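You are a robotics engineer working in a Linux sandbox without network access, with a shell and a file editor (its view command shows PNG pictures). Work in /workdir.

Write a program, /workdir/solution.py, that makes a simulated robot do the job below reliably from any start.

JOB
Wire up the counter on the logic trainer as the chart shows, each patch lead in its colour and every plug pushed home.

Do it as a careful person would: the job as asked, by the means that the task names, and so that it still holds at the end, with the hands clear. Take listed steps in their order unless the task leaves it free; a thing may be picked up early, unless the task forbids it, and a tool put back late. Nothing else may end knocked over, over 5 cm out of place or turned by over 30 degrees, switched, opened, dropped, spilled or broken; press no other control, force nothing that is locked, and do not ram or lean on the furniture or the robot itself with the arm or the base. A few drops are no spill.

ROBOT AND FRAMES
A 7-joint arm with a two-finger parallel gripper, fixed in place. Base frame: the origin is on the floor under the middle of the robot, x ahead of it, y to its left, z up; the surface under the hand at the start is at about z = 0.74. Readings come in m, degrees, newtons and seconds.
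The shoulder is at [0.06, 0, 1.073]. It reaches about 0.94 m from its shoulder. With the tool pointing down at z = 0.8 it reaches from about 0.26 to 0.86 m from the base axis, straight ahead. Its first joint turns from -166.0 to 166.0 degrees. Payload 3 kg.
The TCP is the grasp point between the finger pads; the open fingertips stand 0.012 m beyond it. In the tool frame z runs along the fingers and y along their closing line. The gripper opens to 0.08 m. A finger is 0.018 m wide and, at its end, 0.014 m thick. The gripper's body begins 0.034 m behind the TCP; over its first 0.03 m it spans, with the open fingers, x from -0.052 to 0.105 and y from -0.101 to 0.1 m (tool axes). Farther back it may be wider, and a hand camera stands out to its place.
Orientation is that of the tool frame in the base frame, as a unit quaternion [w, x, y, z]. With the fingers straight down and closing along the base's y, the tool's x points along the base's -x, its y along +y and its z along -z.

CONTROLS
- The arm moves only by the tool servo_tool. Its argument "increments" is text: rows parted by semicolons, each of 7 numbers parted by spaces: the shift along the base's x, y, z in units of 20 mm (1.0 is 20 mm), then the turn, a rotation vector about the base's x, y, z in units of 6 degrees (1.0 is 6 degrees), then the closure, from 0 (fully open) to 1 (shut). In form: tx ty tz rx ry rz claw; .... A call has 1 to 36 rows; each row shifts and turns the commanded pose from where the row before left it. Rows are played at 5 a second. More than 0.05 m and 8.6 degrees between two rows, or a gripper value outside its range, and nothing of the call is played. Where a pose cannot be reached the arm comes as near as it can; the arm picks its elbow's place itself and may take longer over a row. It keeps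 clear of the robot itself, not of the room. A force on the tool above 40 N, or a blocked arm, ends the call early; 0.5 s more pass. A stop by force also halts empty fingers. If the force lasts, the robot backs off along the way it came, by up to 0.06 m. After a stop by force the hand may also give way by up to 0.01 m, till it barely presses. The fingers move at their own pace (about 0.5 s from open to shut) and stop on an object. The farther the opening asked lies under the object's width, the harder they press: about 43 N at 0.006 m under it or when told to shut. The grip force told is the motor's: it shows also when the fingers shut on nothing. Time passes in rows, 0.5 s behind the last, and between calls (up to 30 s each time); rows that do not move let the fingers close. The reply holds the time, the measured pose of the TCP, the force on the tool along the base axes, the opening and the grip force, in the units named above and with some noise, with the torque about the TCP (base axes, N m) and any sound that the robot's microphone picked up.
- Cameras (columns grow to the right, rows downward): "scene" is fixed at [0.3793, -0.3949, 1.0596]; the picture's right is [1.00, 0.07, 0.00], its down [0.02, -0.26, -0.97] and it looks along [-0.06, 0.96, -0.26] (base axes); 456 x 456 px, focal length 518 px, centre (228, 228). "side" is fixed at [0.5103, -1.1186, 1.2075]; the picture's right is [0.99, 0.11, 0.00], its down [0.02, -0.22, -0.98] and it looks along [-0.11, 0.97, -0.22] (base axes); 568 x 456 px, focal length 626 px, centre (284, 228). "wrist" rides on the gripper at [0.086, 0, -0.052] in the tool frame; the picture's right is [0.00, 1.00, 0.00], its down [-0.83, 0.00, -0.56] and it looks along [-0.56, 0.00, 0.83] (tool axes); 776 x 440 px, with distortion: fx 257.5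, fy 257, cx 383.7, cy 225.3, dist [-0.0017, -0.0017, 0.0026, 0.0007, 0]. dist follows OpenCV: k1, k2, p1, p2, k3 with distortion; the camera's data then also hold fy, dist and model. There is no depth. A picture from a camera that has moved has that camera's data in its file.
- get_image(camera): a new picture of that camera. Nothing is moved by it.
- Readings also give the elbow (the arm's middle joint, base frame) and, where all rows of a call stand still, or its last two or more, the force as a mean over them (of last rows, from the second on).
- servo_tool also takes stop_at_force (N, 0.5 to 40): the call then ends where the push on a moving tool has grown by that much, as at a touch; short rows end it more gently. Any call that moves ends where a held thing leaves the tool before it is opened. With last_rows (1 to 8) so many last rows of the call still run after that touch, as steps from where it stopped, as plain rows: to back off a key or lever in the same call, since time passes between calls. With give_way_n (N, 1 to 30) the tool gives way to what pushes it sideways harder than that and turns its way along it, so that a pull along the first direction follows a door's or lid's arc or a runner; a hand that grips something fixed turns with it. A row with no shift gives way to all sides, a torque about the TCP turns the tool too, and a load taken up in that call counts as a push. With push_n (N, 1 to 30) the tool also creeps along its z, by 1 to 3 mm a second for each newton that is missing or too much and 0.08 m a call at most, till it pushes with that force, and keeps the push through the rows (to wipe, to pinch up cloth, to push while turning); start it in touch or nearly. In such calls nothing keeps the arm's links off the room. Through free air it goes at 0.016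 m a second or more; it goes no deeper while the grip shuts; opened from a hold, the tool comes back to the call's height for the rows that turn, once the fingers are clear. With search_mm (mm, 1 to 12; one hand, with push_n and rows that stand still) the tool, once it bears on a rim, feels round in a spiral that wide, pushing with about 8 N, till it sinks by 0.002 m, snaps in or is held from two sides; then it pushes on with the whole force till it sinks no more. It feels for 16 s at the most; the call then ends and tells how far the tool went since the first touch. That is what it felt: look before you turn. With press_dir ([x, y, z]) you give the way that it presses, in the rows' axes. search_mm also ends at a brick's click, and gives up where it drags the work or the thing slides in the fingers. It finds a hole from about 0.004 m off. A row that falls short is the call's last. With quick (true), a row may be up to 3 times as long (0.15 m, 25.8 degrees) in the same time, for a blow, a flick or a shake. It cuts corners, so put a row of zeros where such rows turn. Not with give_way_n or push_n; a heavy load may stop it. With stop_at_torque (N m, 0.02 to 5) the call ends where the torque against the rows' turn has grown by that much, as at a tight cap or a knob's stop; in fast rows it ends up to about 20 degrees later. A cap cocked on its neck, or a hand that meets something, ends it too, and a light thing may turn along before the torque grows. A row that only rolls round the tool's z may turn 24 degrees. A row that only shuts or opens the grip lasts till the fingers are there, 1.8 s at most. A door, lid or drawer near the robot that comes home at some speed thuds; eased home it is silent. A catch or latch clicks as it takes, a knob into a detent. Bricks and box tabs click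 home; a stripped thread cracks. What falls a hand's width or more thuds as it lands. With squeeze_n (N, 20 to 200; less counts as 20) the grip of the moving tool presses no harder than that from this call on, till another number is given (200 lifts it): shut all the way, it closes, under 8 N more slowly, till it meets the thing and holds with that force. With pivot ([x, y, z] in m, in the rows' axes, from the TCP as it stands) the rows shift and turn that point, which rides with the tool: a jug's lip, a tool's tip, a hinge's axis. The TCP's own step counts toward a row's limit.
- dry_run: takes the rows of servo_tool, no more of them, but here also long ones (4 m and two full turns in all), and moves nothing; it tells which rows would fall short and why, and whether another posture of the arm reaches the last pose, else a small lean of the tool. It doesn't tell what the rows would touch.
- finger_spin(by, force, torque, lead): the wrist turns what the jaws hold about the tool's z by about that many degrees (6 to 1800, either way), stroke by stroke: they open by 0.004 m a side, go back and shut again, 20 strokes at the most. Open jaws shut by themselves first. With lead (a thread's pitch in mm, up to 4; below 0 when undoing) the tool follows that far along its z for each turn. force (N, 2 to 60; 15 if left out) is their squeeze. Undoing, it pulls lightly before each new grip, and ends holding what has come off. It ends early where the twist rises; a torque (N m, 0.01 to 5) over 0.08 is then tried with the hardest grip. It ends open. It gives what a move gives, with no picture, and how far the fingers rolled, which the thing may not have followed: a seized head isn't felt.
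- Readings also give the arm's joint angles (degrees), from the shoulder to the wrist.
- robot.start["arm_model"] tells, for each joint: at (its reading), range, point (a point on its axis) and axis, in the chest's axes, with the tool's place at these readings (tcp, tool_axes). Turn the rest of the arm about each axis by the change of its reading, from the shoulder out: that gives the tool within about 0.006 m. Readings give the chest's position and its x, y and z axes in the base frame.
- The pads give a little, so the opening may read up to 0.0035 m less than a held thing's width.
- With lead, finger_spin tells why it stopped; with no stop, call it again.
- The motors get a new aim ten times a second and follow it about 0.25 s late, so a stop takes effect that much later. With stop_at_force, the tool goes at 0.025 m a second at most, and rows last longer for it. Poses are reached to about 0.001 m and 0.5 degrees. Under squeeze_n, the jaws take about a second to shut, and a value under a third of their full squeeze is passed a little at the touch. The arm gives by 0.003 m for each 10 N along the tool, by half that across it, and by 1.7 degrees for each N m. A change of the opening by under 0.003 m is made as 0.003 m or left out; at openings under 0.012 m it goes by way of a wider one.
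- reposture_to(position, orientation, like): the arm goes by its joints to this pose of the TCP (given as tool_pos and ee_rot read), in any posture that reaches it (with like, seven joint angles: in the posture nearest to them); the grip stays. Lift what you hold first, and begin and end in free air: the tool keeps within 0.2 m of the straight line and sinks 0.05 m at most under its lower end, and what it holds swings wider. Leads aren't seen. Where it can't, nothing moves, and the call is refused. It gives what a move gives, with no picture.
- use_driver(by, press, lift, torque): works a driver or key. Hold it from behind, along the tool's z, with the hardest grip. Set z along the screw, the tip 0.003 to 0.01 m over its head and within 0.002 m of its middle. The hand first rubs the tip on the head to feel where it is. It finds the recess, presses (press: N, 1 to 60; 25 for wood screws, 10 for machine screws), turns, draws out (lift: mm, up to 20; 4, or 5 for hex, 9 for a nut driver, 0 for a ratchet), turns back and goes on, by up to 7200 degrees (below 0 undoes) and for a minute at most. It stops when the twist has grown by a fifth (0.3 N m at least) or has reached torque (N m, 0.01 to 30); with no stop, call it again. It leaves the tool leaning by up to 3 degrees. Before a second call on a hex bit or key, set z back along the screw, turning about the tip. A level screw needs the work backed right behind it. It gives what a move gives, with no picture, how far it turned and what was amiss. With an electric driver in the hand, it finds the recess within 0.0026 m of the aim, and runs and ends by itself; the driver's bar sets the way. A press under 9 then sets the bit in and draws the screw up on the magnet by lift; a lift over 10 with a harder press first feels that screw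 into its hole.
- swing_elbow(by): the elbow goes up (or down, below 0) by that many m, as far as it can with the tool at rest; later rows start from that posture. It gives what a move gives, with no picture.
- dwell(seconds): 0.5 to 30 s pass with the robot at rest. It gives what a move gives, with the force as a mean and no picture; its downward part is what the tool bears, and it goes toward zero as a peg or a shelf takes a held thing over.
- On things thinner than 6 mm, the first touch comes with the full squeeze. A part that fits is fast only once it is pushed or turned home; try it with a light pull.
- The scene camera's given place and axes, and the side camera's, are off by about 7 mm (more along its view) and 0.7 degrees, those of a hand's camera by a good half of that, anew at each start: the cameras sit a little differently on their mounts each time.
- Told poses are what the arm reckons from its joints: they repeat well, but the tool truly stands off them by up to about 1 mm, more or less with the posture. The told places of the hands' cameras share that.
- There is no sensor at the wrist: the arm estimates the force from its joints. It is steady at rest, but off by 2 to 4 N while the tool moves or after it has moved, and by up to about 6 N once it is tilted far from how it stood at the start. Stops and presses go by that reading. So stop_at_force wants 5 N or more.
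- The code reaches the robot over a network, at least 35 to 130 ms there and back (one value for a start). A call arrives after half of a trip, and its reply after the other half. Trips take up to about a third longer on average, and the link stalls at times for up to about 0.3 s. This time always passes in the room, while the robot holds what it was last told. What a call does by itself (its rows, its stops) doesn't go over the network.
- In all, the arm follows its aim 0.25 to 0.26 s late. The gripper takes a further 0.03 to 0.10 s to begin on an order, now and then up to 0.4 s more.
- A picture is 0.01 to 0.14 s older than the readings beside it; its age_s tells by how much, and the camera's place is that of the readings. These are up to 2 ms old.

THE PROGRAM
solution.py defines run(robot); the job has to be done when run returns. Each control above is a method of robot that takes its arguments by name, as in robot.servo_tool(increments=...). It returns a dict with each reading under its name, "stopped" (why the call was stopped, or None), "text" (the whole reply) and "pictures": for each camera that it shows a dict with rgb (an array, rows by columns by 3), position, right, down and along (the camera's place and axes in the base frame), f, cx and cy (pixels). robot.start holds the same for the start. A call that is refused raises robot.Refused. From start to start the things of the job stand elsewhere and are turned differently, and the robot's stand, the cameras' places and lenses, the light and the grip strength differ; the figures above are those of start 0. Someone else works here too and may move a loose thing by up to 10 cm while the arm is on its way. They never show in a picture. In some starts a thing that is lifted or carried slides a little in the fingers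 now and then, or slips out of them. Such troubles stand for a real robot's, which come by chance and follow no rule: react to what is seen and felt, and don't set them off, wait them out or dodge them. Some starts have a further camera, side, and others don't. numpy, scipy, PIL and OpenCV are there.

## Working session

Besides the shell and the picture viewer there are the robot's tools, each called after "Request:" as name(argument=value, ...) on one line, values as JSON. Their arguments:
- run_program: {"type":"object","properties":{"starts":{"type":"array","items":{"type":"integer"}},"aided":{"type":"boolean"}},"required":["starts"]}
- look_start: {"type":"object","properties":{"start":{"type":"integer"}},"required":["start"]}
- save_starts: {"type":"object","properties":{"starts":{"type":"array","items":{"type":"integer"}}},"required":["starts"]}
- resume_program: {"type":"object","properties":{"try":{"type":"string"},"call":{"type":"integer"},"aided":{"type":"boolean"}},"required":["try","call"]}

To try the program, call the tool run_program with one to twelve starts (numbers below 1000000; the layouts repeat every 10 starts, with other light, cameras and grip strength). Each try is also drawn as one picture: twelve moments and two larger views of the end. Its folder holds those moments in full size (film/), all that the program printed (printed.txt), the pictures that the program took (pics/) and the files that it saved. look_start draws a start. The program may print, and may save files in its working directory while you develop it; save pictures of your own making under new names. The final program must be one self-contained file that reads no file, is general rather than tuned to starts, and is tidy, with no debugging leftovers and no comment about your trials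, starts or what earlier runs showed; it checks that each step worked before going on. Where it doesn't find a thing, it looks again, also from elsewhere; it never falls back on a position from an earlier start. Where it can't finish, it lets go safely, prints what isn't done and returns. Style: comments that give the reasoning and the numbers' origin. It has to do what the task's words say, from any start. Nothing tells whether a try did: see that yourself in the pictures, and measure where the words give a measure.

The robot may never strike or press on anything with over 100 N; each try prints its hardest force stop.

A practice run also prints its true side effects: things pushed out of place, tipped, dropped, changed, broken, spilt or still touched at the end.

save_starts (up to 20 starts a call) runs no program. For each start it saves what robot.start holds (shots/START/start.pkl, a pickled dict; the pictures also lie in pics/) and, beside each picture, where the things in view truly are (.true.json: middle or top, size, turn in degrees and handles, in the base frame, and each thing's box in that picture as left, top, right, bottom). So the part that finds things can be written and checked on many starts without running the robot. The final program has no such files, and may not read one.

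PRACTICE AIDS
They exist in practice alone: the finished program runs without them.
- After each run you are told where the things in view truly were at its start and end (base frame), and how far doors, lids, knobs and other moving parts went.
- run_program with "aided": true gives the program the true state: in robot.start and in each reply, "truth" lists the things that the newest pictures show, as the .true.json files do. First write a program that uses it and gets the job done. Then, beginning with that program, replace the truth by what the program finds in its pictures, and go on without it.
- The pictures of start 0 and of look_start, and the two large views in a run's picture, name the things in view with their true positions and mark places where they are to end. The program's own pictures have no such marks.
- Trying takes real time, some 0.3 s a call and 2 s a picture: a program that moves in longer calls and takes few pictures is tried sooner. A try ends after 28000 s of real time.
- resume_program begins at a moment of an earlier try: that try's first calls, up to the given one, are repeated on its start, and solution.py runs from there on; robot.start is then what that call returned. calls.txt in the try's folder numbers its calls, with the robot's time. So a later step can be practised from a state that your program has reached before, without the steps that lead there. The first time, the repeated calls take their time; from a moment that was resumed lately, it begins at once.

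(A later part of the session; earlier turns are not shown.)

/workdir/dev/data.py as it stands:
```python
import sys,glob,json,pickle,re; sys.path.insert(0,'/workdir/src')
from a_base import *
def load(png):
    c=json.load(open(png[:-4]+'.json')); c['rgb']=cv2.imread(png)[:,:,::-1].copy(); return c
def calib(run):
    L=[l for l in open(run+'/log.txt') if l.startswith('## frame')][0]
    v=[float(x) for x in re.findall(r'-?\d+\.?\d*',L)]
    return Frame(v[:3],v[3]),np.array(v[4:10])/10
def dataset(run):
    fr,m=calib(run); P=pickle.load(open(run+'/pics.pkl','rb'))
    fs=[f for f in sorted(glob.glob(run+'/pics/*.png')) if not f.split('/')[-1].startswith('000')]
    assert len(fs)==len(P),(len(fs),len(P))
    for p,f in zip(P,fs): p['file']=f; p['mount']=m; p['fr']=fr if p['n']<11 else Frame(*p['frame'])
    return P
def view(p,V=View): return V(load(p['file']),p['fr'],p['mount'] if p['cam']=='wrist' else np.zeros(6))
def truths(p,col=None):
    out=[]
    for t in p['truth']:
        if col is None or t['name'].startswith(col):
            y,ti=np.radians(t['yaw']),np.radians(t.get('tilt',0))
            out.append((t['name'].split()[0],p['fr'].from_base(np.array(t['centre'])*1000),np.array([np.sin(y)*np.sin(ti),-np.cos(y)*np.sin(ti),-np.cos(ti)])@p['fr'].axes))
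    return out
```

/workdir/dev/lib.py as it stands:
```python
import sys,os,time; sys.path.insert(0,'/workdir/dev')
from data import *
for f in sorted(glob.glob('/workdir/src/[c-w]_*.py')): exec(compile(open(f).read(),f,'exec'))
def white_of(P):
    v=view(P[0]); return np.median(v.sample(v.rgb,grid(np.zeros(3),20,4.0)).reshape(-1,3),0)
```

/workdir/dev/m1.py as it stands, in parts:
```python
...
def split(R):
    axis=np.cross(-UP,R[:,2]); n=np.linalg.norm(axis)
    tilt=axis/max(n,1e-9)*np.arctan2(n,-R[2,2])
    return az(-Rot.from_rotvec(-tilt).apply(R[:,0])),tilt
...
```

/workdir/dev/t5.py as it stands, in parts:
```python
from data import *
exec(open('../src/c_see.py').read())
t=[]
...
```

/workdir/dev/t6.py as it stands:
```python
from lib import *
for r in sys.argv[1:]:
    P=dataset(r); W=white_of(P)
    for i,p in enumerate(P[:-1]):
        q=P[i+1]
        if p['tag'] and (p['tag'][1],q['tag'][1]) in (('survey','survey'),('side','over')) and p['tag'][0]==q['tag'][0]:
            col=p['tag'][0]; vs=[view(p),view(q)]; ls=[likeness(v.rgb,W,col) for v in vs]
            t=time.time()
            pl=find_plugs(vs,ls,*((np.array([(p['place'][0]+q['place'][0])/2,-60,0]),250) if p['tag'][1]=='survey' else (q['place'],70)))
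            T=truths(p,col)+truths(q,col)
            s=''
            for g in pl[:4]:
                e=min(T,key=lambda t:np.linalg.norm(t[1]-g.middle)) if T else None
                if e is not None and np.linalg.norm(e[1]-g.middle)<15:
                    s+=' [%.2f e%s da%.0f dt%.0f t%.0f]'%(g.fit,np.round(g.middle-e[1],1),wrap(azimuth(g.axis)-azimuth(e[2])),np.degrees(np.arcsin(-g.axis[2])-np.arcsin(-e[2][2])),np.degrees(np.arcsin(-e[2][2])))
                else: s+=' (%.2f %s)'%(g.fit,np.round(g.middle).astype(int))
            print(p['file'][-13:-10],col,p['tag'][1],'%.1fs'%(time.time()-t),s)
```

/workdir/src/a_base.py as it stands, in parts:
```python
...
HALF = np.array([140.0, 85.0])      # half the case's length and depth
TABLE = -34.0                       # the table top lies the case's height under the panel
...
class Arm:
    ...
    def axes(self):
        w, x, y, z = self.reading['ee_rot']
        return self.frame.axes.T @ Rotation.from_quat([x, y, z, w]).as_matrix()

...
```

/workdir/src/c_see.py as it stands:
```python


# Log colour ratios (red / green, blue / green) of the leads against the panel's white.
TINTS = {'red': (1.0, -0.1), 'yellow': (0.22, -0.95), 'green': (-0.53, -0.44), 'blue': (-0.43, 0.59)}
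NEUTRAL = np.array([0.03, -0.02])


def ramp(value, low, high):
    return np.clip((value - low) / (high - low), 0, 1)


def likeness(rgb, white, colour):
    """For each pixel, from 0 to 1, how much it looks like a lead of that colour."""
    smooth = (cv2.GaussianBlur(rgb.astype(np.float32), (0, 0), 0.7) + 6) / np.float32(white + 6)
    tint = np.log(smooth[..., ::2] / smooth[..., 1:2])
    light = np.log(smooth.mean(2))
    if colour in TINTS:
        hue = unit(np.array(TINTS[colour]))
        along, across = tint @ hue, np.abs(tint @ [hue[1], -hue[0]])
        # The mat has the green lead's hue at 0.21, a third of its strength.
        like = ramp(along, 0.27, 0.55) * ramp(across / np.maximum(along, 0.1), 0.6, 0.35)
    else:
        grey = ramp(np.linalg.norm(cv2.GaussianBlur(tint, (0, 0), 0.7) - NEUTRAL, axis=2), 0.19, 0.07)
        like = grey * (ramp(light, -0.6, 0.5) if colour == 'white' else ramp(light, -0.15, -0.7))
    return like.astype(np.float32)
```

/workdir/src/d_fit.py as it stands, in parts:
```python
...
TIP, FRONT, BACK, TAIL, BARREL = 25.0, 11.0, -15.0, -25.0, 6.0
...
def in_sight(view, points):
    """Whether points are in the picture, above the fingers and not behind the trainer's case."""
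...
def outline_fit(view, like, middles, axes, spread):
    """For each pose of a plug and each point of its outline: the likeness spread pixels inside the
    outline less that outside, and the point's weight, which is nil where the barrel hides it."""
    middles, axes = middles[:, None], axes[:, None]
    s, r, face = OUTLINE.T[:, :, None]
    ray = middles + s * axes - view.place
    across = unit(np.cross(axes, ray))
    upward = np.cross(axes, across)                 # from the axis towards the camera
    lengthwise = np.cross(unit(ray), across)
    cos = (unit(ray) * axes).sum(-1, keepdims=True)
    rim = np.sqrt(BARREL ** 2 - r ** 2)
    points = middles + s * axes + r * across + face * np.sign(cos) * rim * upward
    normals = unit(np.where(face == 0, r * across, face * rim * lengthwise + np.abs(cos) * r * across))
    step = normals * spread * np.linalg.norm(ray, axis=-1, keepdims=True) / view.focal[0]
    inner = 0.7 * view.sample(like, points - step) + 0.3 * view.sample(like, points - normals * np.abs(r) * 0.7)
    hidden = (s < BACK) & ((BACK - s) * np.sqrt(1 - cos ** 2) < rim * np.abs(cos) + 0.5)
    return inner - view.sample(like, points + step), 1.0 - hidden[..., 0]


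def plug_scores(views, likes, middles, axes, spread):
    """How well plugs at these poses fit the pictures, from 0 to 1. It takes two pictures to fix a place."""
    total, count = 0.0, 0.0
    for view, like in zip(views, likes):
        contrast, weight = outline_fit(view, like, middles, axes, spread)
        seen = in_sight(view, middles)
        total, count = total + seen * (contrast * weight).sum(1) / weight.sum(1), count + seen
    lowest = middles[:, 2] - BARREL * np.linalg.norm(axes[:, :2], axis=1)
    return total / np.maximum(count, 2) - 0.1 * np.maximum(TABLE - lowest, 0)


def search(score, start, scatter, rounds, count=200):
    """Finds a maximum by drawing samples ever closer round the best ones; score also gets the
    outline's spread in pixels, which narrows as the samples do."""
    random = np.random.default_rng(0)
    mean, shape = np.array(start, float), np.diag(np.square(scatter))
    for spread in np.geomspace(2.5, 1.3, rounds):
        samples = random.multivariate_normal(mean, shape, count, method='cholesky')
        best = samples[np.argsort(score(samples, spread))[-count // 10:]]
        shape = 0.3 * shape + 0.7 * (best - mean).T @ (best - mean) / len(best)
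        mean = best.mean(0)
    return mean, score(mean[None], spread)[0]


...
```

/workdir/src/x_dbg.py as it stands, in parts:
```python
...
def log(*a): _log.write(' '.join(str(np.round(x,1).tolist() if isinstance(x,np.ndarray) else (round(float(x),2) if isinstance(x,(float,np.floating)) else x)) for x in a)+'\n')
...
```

View /workdir/view/m1.png

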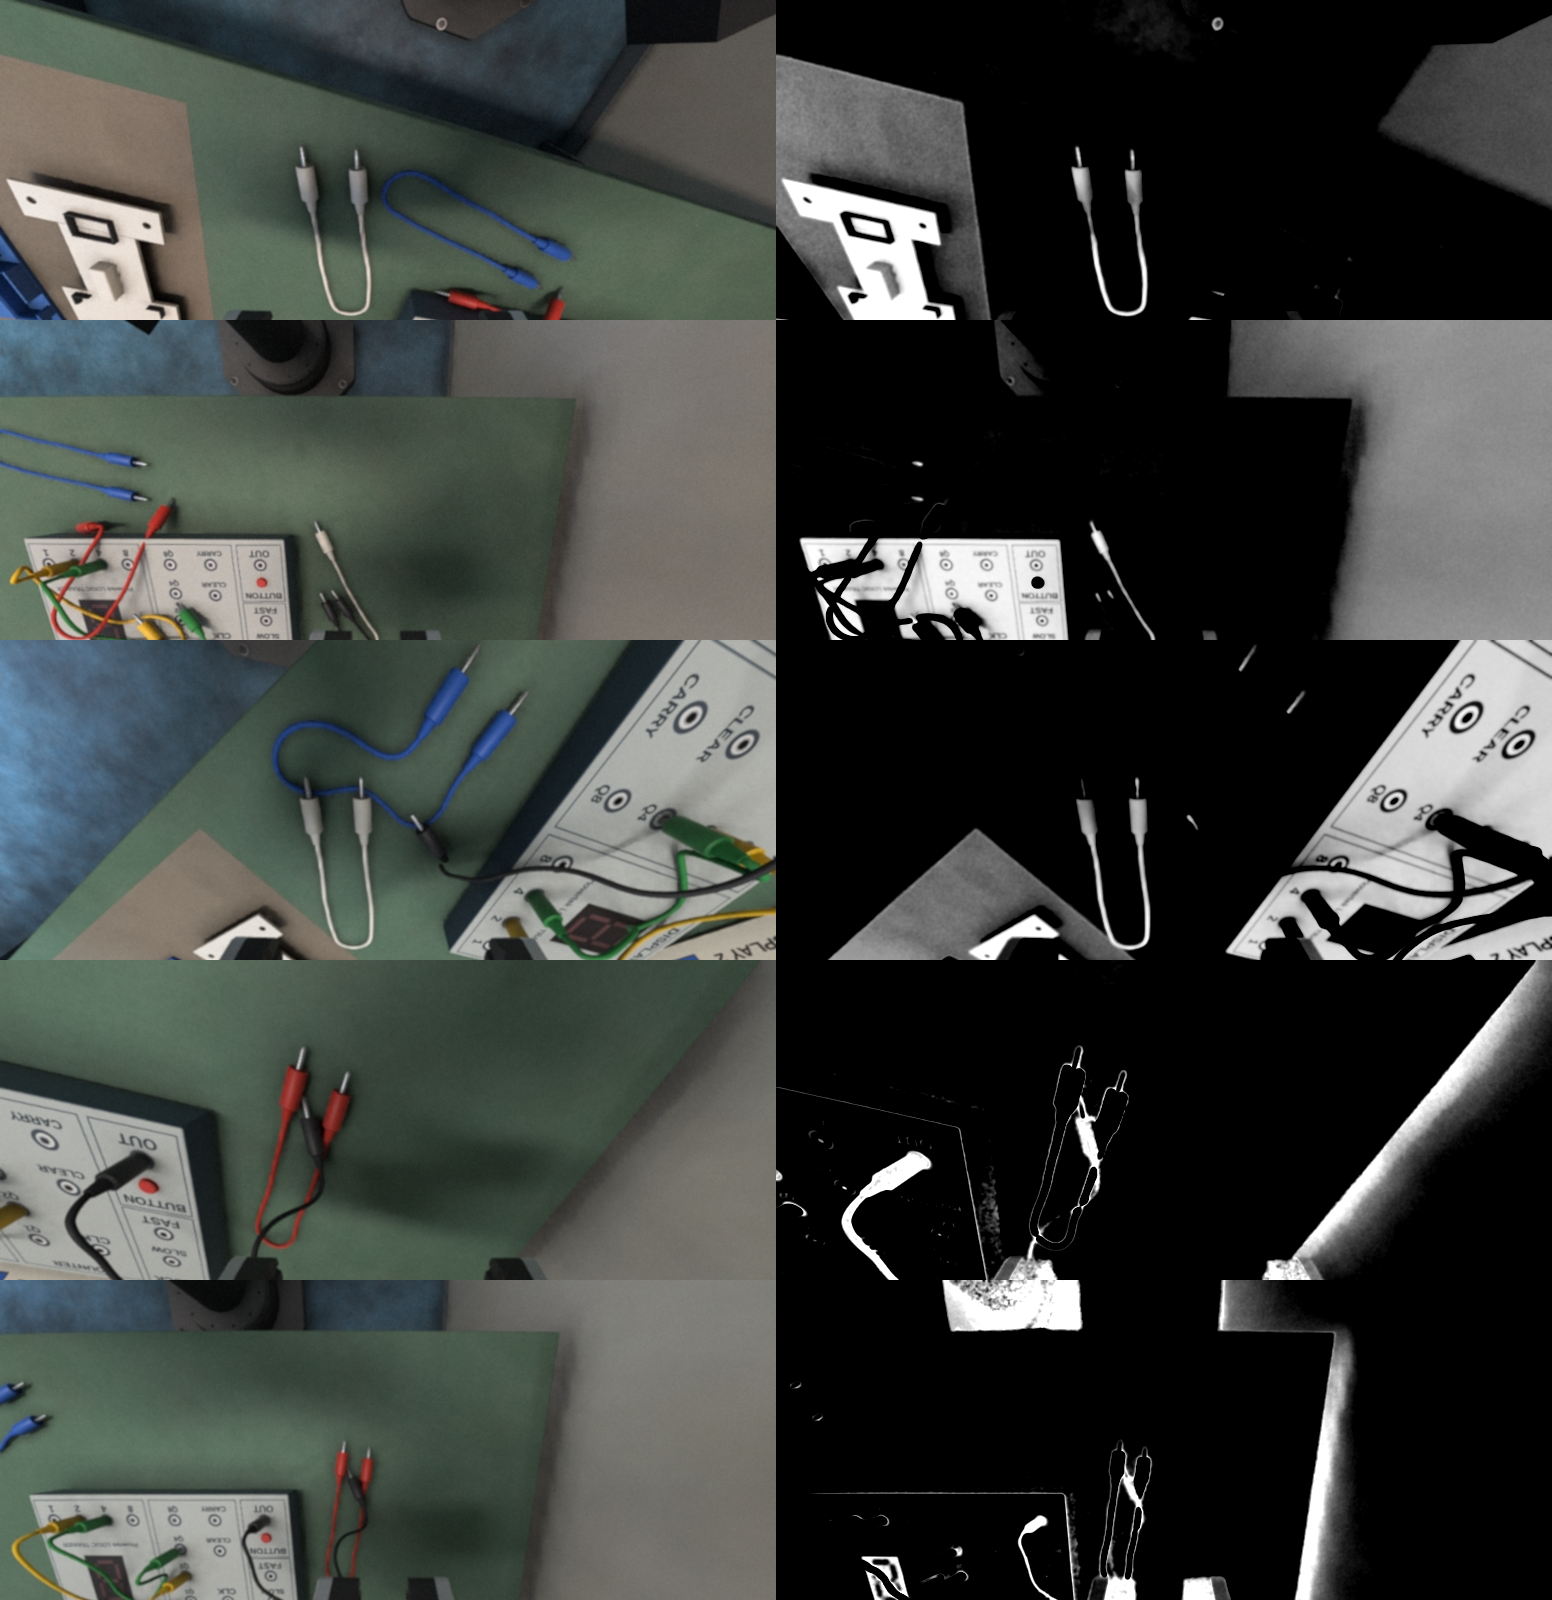

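```bash
cd /workdir; python3 - <<'E'
s=open('src/c_see.py').read()
a=s.index("    else:\n        grey")
s=s[:a]+'''    else:
        like = ramp(np.linalg.norm(cv2.GaussianBlur(tint, (0, 0), 0.7) - NEUTRAL, axis=2), 0.19, 0.07)
        if colour == 'white':       # judged against its surroundings, as the hand's shadow halves the light
            around = np.log((cv2.medianBlur(rgb, 75) + 6.0).mean(2) / (white + 6).mean())
            like *= ramp(light - around, 0.03, 0.45)
        else:
            like *= ramp(light, -0.15, -0.7)
    return like.astype(np.float32)
'''
open('src/c_see.py','w').write(s)
s=open('src/d_fit.py').read()
a=s.index("def plug_scores"); b=s.index("def search")
s=s[:a]+'''def plug_scores(views, likes, middles, axes, spread):
    """How well loose plugs at these poses fit the pictures, from 0 to 1."""
    total, count = 0.0, 0.0
    for view, like in zip(views, likes):
        contrast, weight = outline_fit(view, like, middles, axes, spread)
        # A cord can pass for one side of a barrel but not for both, so the weaker side counts most.
        left, right = np.split(contrast, 2, axis=1)
        both = 0.7 * np.minimum(left, right) + 0.3 * np.maximum(left, right)
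        seen = in_sight(view, middles)
        fit = (np.tile(both, 2) * weight).sum(1) / weight.shape[1]
        total, count = total + seen * np.sqrt(np.maximum(fit, 0) + 0.01), count + seen
    # It takes two pictures to fix a place, and a loose plug rests on the table or on the panel.
    ends = middles[:, None] + axes[:, None] * np.array([TIP, FRONT, BACK])[:, None]
    lowest = ends[..., 2] - np.linalg.norm(axes[:, :2], axis=1)[:, None] * [2, BARREL, BARREL]
    gap = (lowest - np.where((np.abs(ends[..., :2]) < HALF).all(-1), 0, TABLE)).min(1)
    return (total / np.maximum(count, 2)) ** 2 * (1 - 0.3 * ramp(gap, 3, 30)) * (1 - ramp(-gap, 1, 10))


'''+s[b:]
s=s.replace("step = normals * spread * np.linalg.norm(ray, axis=-1, keepdims=True) / view.focal[0]","step = normals * spread * (0.5 + 0.7 * np.linalg.norm(ray, axis=-1, keepdims=True) / view.focal[0])")
open('src/d_fit.py','w').write(s)
E
cd dev; python3 t6.py ../runs/010_start2 ../runs/010_start9 ../runs/010_start15 | cut -c1-200
```

```text
015 green survey 1.6s  [0.95 e[-0.3  0.3  0.4] da-0 dt0 t0] [0.94 e[-0.4  0.3  0.2] da0 dt0 t0] [0.54 e[-6.7 -1.3  9.5] da-179 dt34 t0] (0.41 [-116 -213  -27])
019 green side 1.2s  [0.91 e[0.  0.5 0.8] da1 dt5 t0] [0.89 e[-0.5  0.4 -0. ] da1 dt0 t0] (0.39 [ -58 -156  -27]) (0.35 [ -86 -165  -25])
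066 green survey 1.3s  [0.82 e[0.5 0.4 0. ] da12 dt-4 t37] [0.47 e[4.5 3.7 4.5] da-135 dt-143 t89] [0.39 e[-3.6  5.9  4.4] da-41 dt-129 t89] [0.36 e[3.5 7.5 9.4] da-108 dt17 t37]
071 green side 1.2s  [0.82 e[-0.5 -1.2  1. ] da11 dt-3 t37] (0.26 [-42 -71   2]) [0.23 e[-2.5 12.3  0.5] da92 dt-45 t37]
111 blue survey 1.5s  (0.94 [  89 -127  -27]) (0.94 [ 111 -156  -26]) (0.33 [210 -78 -24]) (0.31 [ 152 -125  -25])
115 yellow survey 0.1s 
120 yellow side 1.3s  [0.81 e[0.1 1.1 0. ] da1 dt1 t0] [0.81 e[ 0.1  1.7 -0. ] da1 dt0 t0] [0.43 e[ 0.4 -5.1 11.8] da13 dt41 t0] (0.42 [152 144 -25])
158 yellow survey 1.4s  [0.71 e[0.2 0.3 1. ] da-173 dt-8 t18] [0.51 e[ 0.2  1.1 13.9] da-45 dt-2 t89] (0.43 [  61 -112   -2]) [0.40 e[ 4.7 -3.8  6.5] da137 dt-125 t89]
162 yellow side 1.3s  [0.78 e[0.7 0.4 1.3] da-172 dt-1 t18] [0.66 e[-0.1  2.3 10.2] da116 dt-37 t89] (0.49 [  55 -141  -23]) (0.44 [  58 -112  -10])
200 red survey 1.4s  [1.00 e[0.7 1.2 1.4] da0 dt-3 t0] [1.00 e[0.3 1.2 1.1] da-0 dt-1 t0] (0.53 [-304  -89   23]) (0.36 [-350  -26  -27])
204 red side 1.3s  [0.95 e[ 0.2  1.3 -0.1] da-0 dt-0 t0] [0.95 e[ 0.2  1.4 -0.1] da-0 dt-0 t0] (0.31 [-337  -90  -11]) (0.30 [-352  -25  -29])
245 red survey 1.3s  [0.89 e[0.1 0.9 1.7] da10 dt-3 t35] [0.52 e[-1.3  0.2 13.9] da36 dt-7 t88] [0.42 e[ 2.7  8.  11.7] da-106 dt22 t35] (0.39 [-99 -41  16])
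249 red side 1.2s  [0.93 e[-0.1 -0.3  1.4] da10 dt0 t35] [0.41 e[ 0.2  0.5 -0.2] da179 dt-5 t35] (0.31 [ 15 -69   8]) [0.28 e[ 5.8 -4.5 -3.1] da-86 dt-20 t35]
259 black survey 1.6s  [0.76 e[0.  1.3 1.1] da0 dt-5 t0] [0.73 e[0.2 1.  1. ] da1 dt-4 t0] (0.29 [-205 -237  -14]) (0.28 [-439  -76  -29])
263 black side 1.2s  [0.80 e[-0.2  1.6  1.3] da-1 dt-5 t0] [0.72 e[-0.2  1.6  1.7] da0 dt-7 t0] (0.26 [-160  -39  -28]) (0.25 [-198  -32  -29])
306 black survey 1.5s  [0.74 e[0.2 0.4 1.2] da0 dt-3 t0] [0.72 e[ 1.1  1.6 -1.7] da-0 dt-7 t4] (0.51 [-148  -67   -7]) (0.35 [ 60 -14   7])
310 white survey 1.6s  [0.89 e[0.5 1.8 1.6] da1 dt-2 t0] [0.87 e[0.8 1.9 1.3] da1 dt-3 t0] (0.55 [446 -59 -16]) (0.46 [369 -64 -10])
314 white side 1.4s  [0.79 e[0.4 1.6 3.5] da1 dt-14 t0] [0.76 e[-0.   1.1  3.7] da-2 dt-15 t0] (0.49 [376 -62 -19]) (0.43 [369 -56 -18])
355 white survey 1.5s  [0.96 e[ 0.9 -0.4  2.6] da22 dt-5 t17] (0.45 [-110  -95   -7]) (0.43 [ 35 -85   7]) (0.43 [-118  -94  -17])
015 green survey 1.4s  [0.82 e[ 0.9 -0.3 -1.2] da-1 dt0 t0] [0.82 e[ 0.1 -0.3 -1.2] da-1 dt-0 t0] (0.41 [-155 -232  -22]) (0.40 [-126 -173  -26])
020 green side 1.2s  [0.89 e[-0.1  0.4  1.1] da1 dt4 t0] [0.89 e[0.4 0.7 0.6] da-1 dt5 t0] [0.53 e[4.1 0.9 8.7] da14 dt35 t0] (0.38 [-121 -168  -29])
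060 green survey 1.2s  [0.91 e[ 0.6 -0.3 -0.8] da12 dt-1 t18] [0.48 e[-1.8  0.1 13.1] da5 dt-8 t89] (0.42 [ -30 -116  -15]) [0.33 e[4.4 5.9 3. ] da-146 dt-112 t89]
065 green side 1.1s  [0.79 e[ 0.1 -0.3  0.1] da11 dt2 t18] (0.39 [ -36 -100  -16]) (0.39 [ -36 -102   -6]) (0.20 [-27 -97 -10])
105 blue survey 1.4s  (0.94 [  63 -178  -25]) (0.93 [  59 -142  -25]) (0.57 [  64 -142  -19]) (0.31 [ 178 -132  -22])
109 yellow survey 1.3s  [0.83 e[-0.3  0.9  0. ] da1 dt-1 t0] [0.82 e[-0.2  0.9 -0. ] da1 dt-0 t0] (0.48 [209 -14  25])
114 yellow side 1.2s  [0.87 e[-0.  -0.3 -0.4] da0 dt4 t0] [0.86 e[-0.2 -0.3  0.2] da0 dt-0 t0] [0.48 e[ 1.4 -4.9 10.3] da8 dt40 t0] (0.38 [231  88 -29])
152 yellow survey 1.1s  [0.73 e[-1.1 -0.   2.3] da35 dt-1 t41] [0.55 e[-1.3  0.8 12.8] da-34 dt-6 t89] [0.49 e[-0.5  3.1 -2.3] da-1 dt-52 t41] (0.43 [ 76 -24  25])
156 red survey 1.4s  [0.99 e[ 0.9 -0.5  0.2] da1 dt-3 t0] [0.98 e[ 0.1 -1.   0. ] da0 dt-3 t0] (0.51 [-268 -166   24]) (0.37 [-260  -42  -21])
161 red side 1.1s  [0.97 e[ 0.5 -0.2 -0.5] da1 dt4 t0] [0.97 e[ 1.1 -0.4 -0.2] da0 dt5 t0] (0.32 [-247 -114  -21]) (0.31 [-264 -182  -10])
202 red survey 1.2s  [0.96 e[ 0.5 -0.7  0.3] da16 dt-4 t33] [0.51 e[-1.8  0.1 12.8] da22 dt-6 t89] [0.40 e[4.2 5.  2.6] da-128 dt-108 t89] (0.40 [-100  -41   15])
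206 red side 1.0s  [0.97 e[ 0.8 -0.  -0.2] da16 dt-1 t33] (0.26 [ 14 -72   9]) [0.25 e[ 3.  10.3 -0.6] da-85 dt-12 t33] (0.23 [ 21 -72   3])
239 black survey 1.5s  [0.78 e[-0.7  1.3  0.7] da-0 dt-4 t0] [0.77 e[0.2 0.4 0.2] da0 dt-4 t0] (0.38 [-193  -51   10]) (0.30 [-438    9  -28])
243 black side 1.2s  [0.80 e[0.1 1.5 0.2] da0 dt-6 t0] [0.78 e[-0.4  2.2  0.3] da-0 dt-6 t0] (0.28 [-203  -47  -12]) (0.25 [-179  -45  -10])
253 white survey 1.6s  [0.86 e[2.2 2.  0.2] da1 dt-3 t0] [0.83 e[ 2.3  2.  -0.4] da2 dt-3 t0] (0.47 [381 -81 -10]) (0.46 [380 -64 -10])
257 white side 1.5s  [0.83 e[1.9 1.4 2.4] da1 dt-7 t0] [0.75 e[1.2 1.3 3. ] da-1 dt-11 t0] (0.53 [378 -63 -15]) (0.47 [392 -78 -23])
297 white survey 1.6s  [0.81 e[0.6 0.5 3.4] da-178 dt-10 t0] (0.57 [98 -5 17]) (0.46 [ 58 -79   9]) (0.45 [-126  -78    5])
301 white side 1.5s  [0.93 e[ 0.5 -1.  -0.1] da179 dt-2 t0] [0.60 e[-0.7 -1.1 -0.2] da178 dt5 t0] (0.43 [-148   47   -5]) (0.34 [-187   52  -15])
015 green survey 1.5s  [0.93 e[0.8 0.6 1.5] da-1 dt2 t0] [0.92 e[1.7 0.5 2. ] da-0 dt1 t0] (0.43 [-153 -137  -28]) (0.40 [ -97 -121  -26])
019 green side 1.3s  [0.79 e[1.  0.5 0.2] da1 dt4 t0] [0.75 e[ 0.2  0.5 -0.5] da-0 dt1 t0] (0.35 [ -88 -129  -28]) (0.33 [ -55 -189  -12])
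060 green survey 1.4s  [0.72 e[ 0.7 -0.1  0. ] da7 dt-2 t35] [0.44 e[-1.4  0.5 -5.5] da35 dt-51 t35] [0.43 e[6. 3. 4.] da-158 dt-143 t89] [0.37 e[-3.1  6.   5.2] da-60 dt-119 t89]
065 green side 1.3s  [0.60 e[-0.1 -1.1  2. ] da4 dt-3 t35] [0.27 e[ 0.7  1.5 -0.7] da166 dt-7 t35] [0.26 e[-3.7 -4.4 -4.7] da93 dt-52 t35] [0.25 e[-1.6 13.7 -2. ] da105 dt-48 t35]
105 blue survey 1.7s  (0.96 [ 168 -190  -27]) (0.94 [ 154 -157  -27]) (0.43 [ 184 -182  -17]) (0.43 [ 144 -156  -12])
109 yellow survey 1.4s  [0.82 e[1.4 1.2 1. ] da1 dt-3 t0] [0.82 e[2.1 0.8 0.8] da0 dt-2 t0] [0.36 e[ 4.4 -3.   8.6] da140 dt-44 t0] (0.34 [205  -7  33])
114 yellow side 1.4s  [0.87 e[1.3 1.  0.5] da-0 dt0 t0] [0.83 e[ 2.1  0.8 -0.2] da0 dt1 t0] [0.44 e[-3.9 -2.3 12.4] da22 dt45 t0] (0.40 [238  38 -28])
153 yellow survey 1.4s  [0.68 e[ 1.4  0.6 -0.1] da15 dt-1 t34] [0.50 e[ 0.8 -0.3 13.4] da11 dt-5 t89] [0.37 e[-2.8  4.4  5.1] da-37 dt-117 t89] (0.36 [ -2 -97  -8])
157 yellow side 1.3s  [0.61 e[1.  0.  0.5] da12 dt-1 t34] (0.32 [ -9 -70   8]) [0.29 e[-1.5 -5.3 -4.7] da97 dt-54 t34] [0.27 e[ 1.6  1.2 -1.3] da-176 dt-4 t34]
196 red survey 1.6s  [0.99 e[1.1 0.8 0.5] da1 dt-4 t0] [0.99 e[1.4 1.2 0.9] da0 dt-4 t0] (0.59 [-206 -114   17]) (0.37 [-171    9  -22])
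200 red side 1.3s  [0.93 e[ 0.7  1.3 -0.4] da0 dt-0 t0] [0.93 e[1.  1.7 0.3] da1 dt5 t0] (0.32 [-198 -122  -10]) (0.32 [-186  -52  -24])
211 black survey 1.8s  [0.66 e[ 2.  -0.2  0.7] da1 dt-4 t0] [0.59 e[0.7 3.2 1.7] da-177 dt13 t0] (0.33 [-199  -14   21]) (0.29 [-426 -115  -29])
215 black side 1.4s  [0.85 e[1.2 2.  0.3] da0 dt-4 t0] [0.75 e[1.1 1.  1.1] da-1 dt-7 t0] [0.37 e[-0.8 -3.5 11.2] da17 dt41 t0] (0.30 [-182    9  -10])
252 black survey 1.6s  [0.57 e[ 3.1 -1.7  2.2] da12 dt-9 t14] [0.36 e[2.6 1.1 1.4] da42 dt-63 t89] (0.36 [-120  -59   25]) (0.34 [64 -3  7])
256 black side 1.1s  [0.70 e[ 1.3 -0.6  2. ] da7 dt-8 t14] (0.14 [-219  -49  -23]) (0.11 [-140  -17  -22]) (0.07 [-137  -20   -8])
292 white survey 1.7s  [0.96 e[1.8 0.  2.5] da1 dt-1 t0] [0.95 e[2.2 0.1 2.7] da0 dt-3 t0] (0.56 [387 -21 -20]) (0.47 [ 386 -136  -11])
296 white side 1.5s  [0.84 e[2.2 0.6 3.6] da1 dt-7 t0] [0.78 e[2.6 1.3 3.2] da-1 dt-10 t0] (0.41 [ 243 -168  -10]) (0.30 [ 318 -121  -29])
336 white survey 1.8s  [0.86 e[0.9 0.8 3.9] da-2 dt-11 t-2] (0.51 [  52 -175  -16]) (0.48 [-58 -54   5]) (0.41 [  31 -178   -4])
```

```bash
cd /workdir; cat > dev/t8.py <<'E'
from lib import *
tiles=[]
for r in ['2','9']:
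  P=dataset('../runs/010_start'+r); W=white_of(P)
  for col in ['black','white','green']:
    for tag in ['picked','upright','hover']:
        ps=[p for p in P if p['tag']==(col,tag)]
        if not ps: tiles.append(np.zeros((400,260,3),np.uint8)); continue
        v=view(ps[0]); l=likeness(v.rgb,W,col)
        c=(slice(200,400),slice(312,442))
        tiles.append(cv2.resize(v.rgb[c][:,:,::-1],None,fx=2,fy=2,interpolation=cv2.INTER_CUBIC))
rows=[np.hstack(tiles[i:i+6]) for i in range(0,18,6)]
cv2.imwrite('../view/m1.png',np.vstack(rows))
E
cd dev; python3 t8.py
```

```text
(no output)
```

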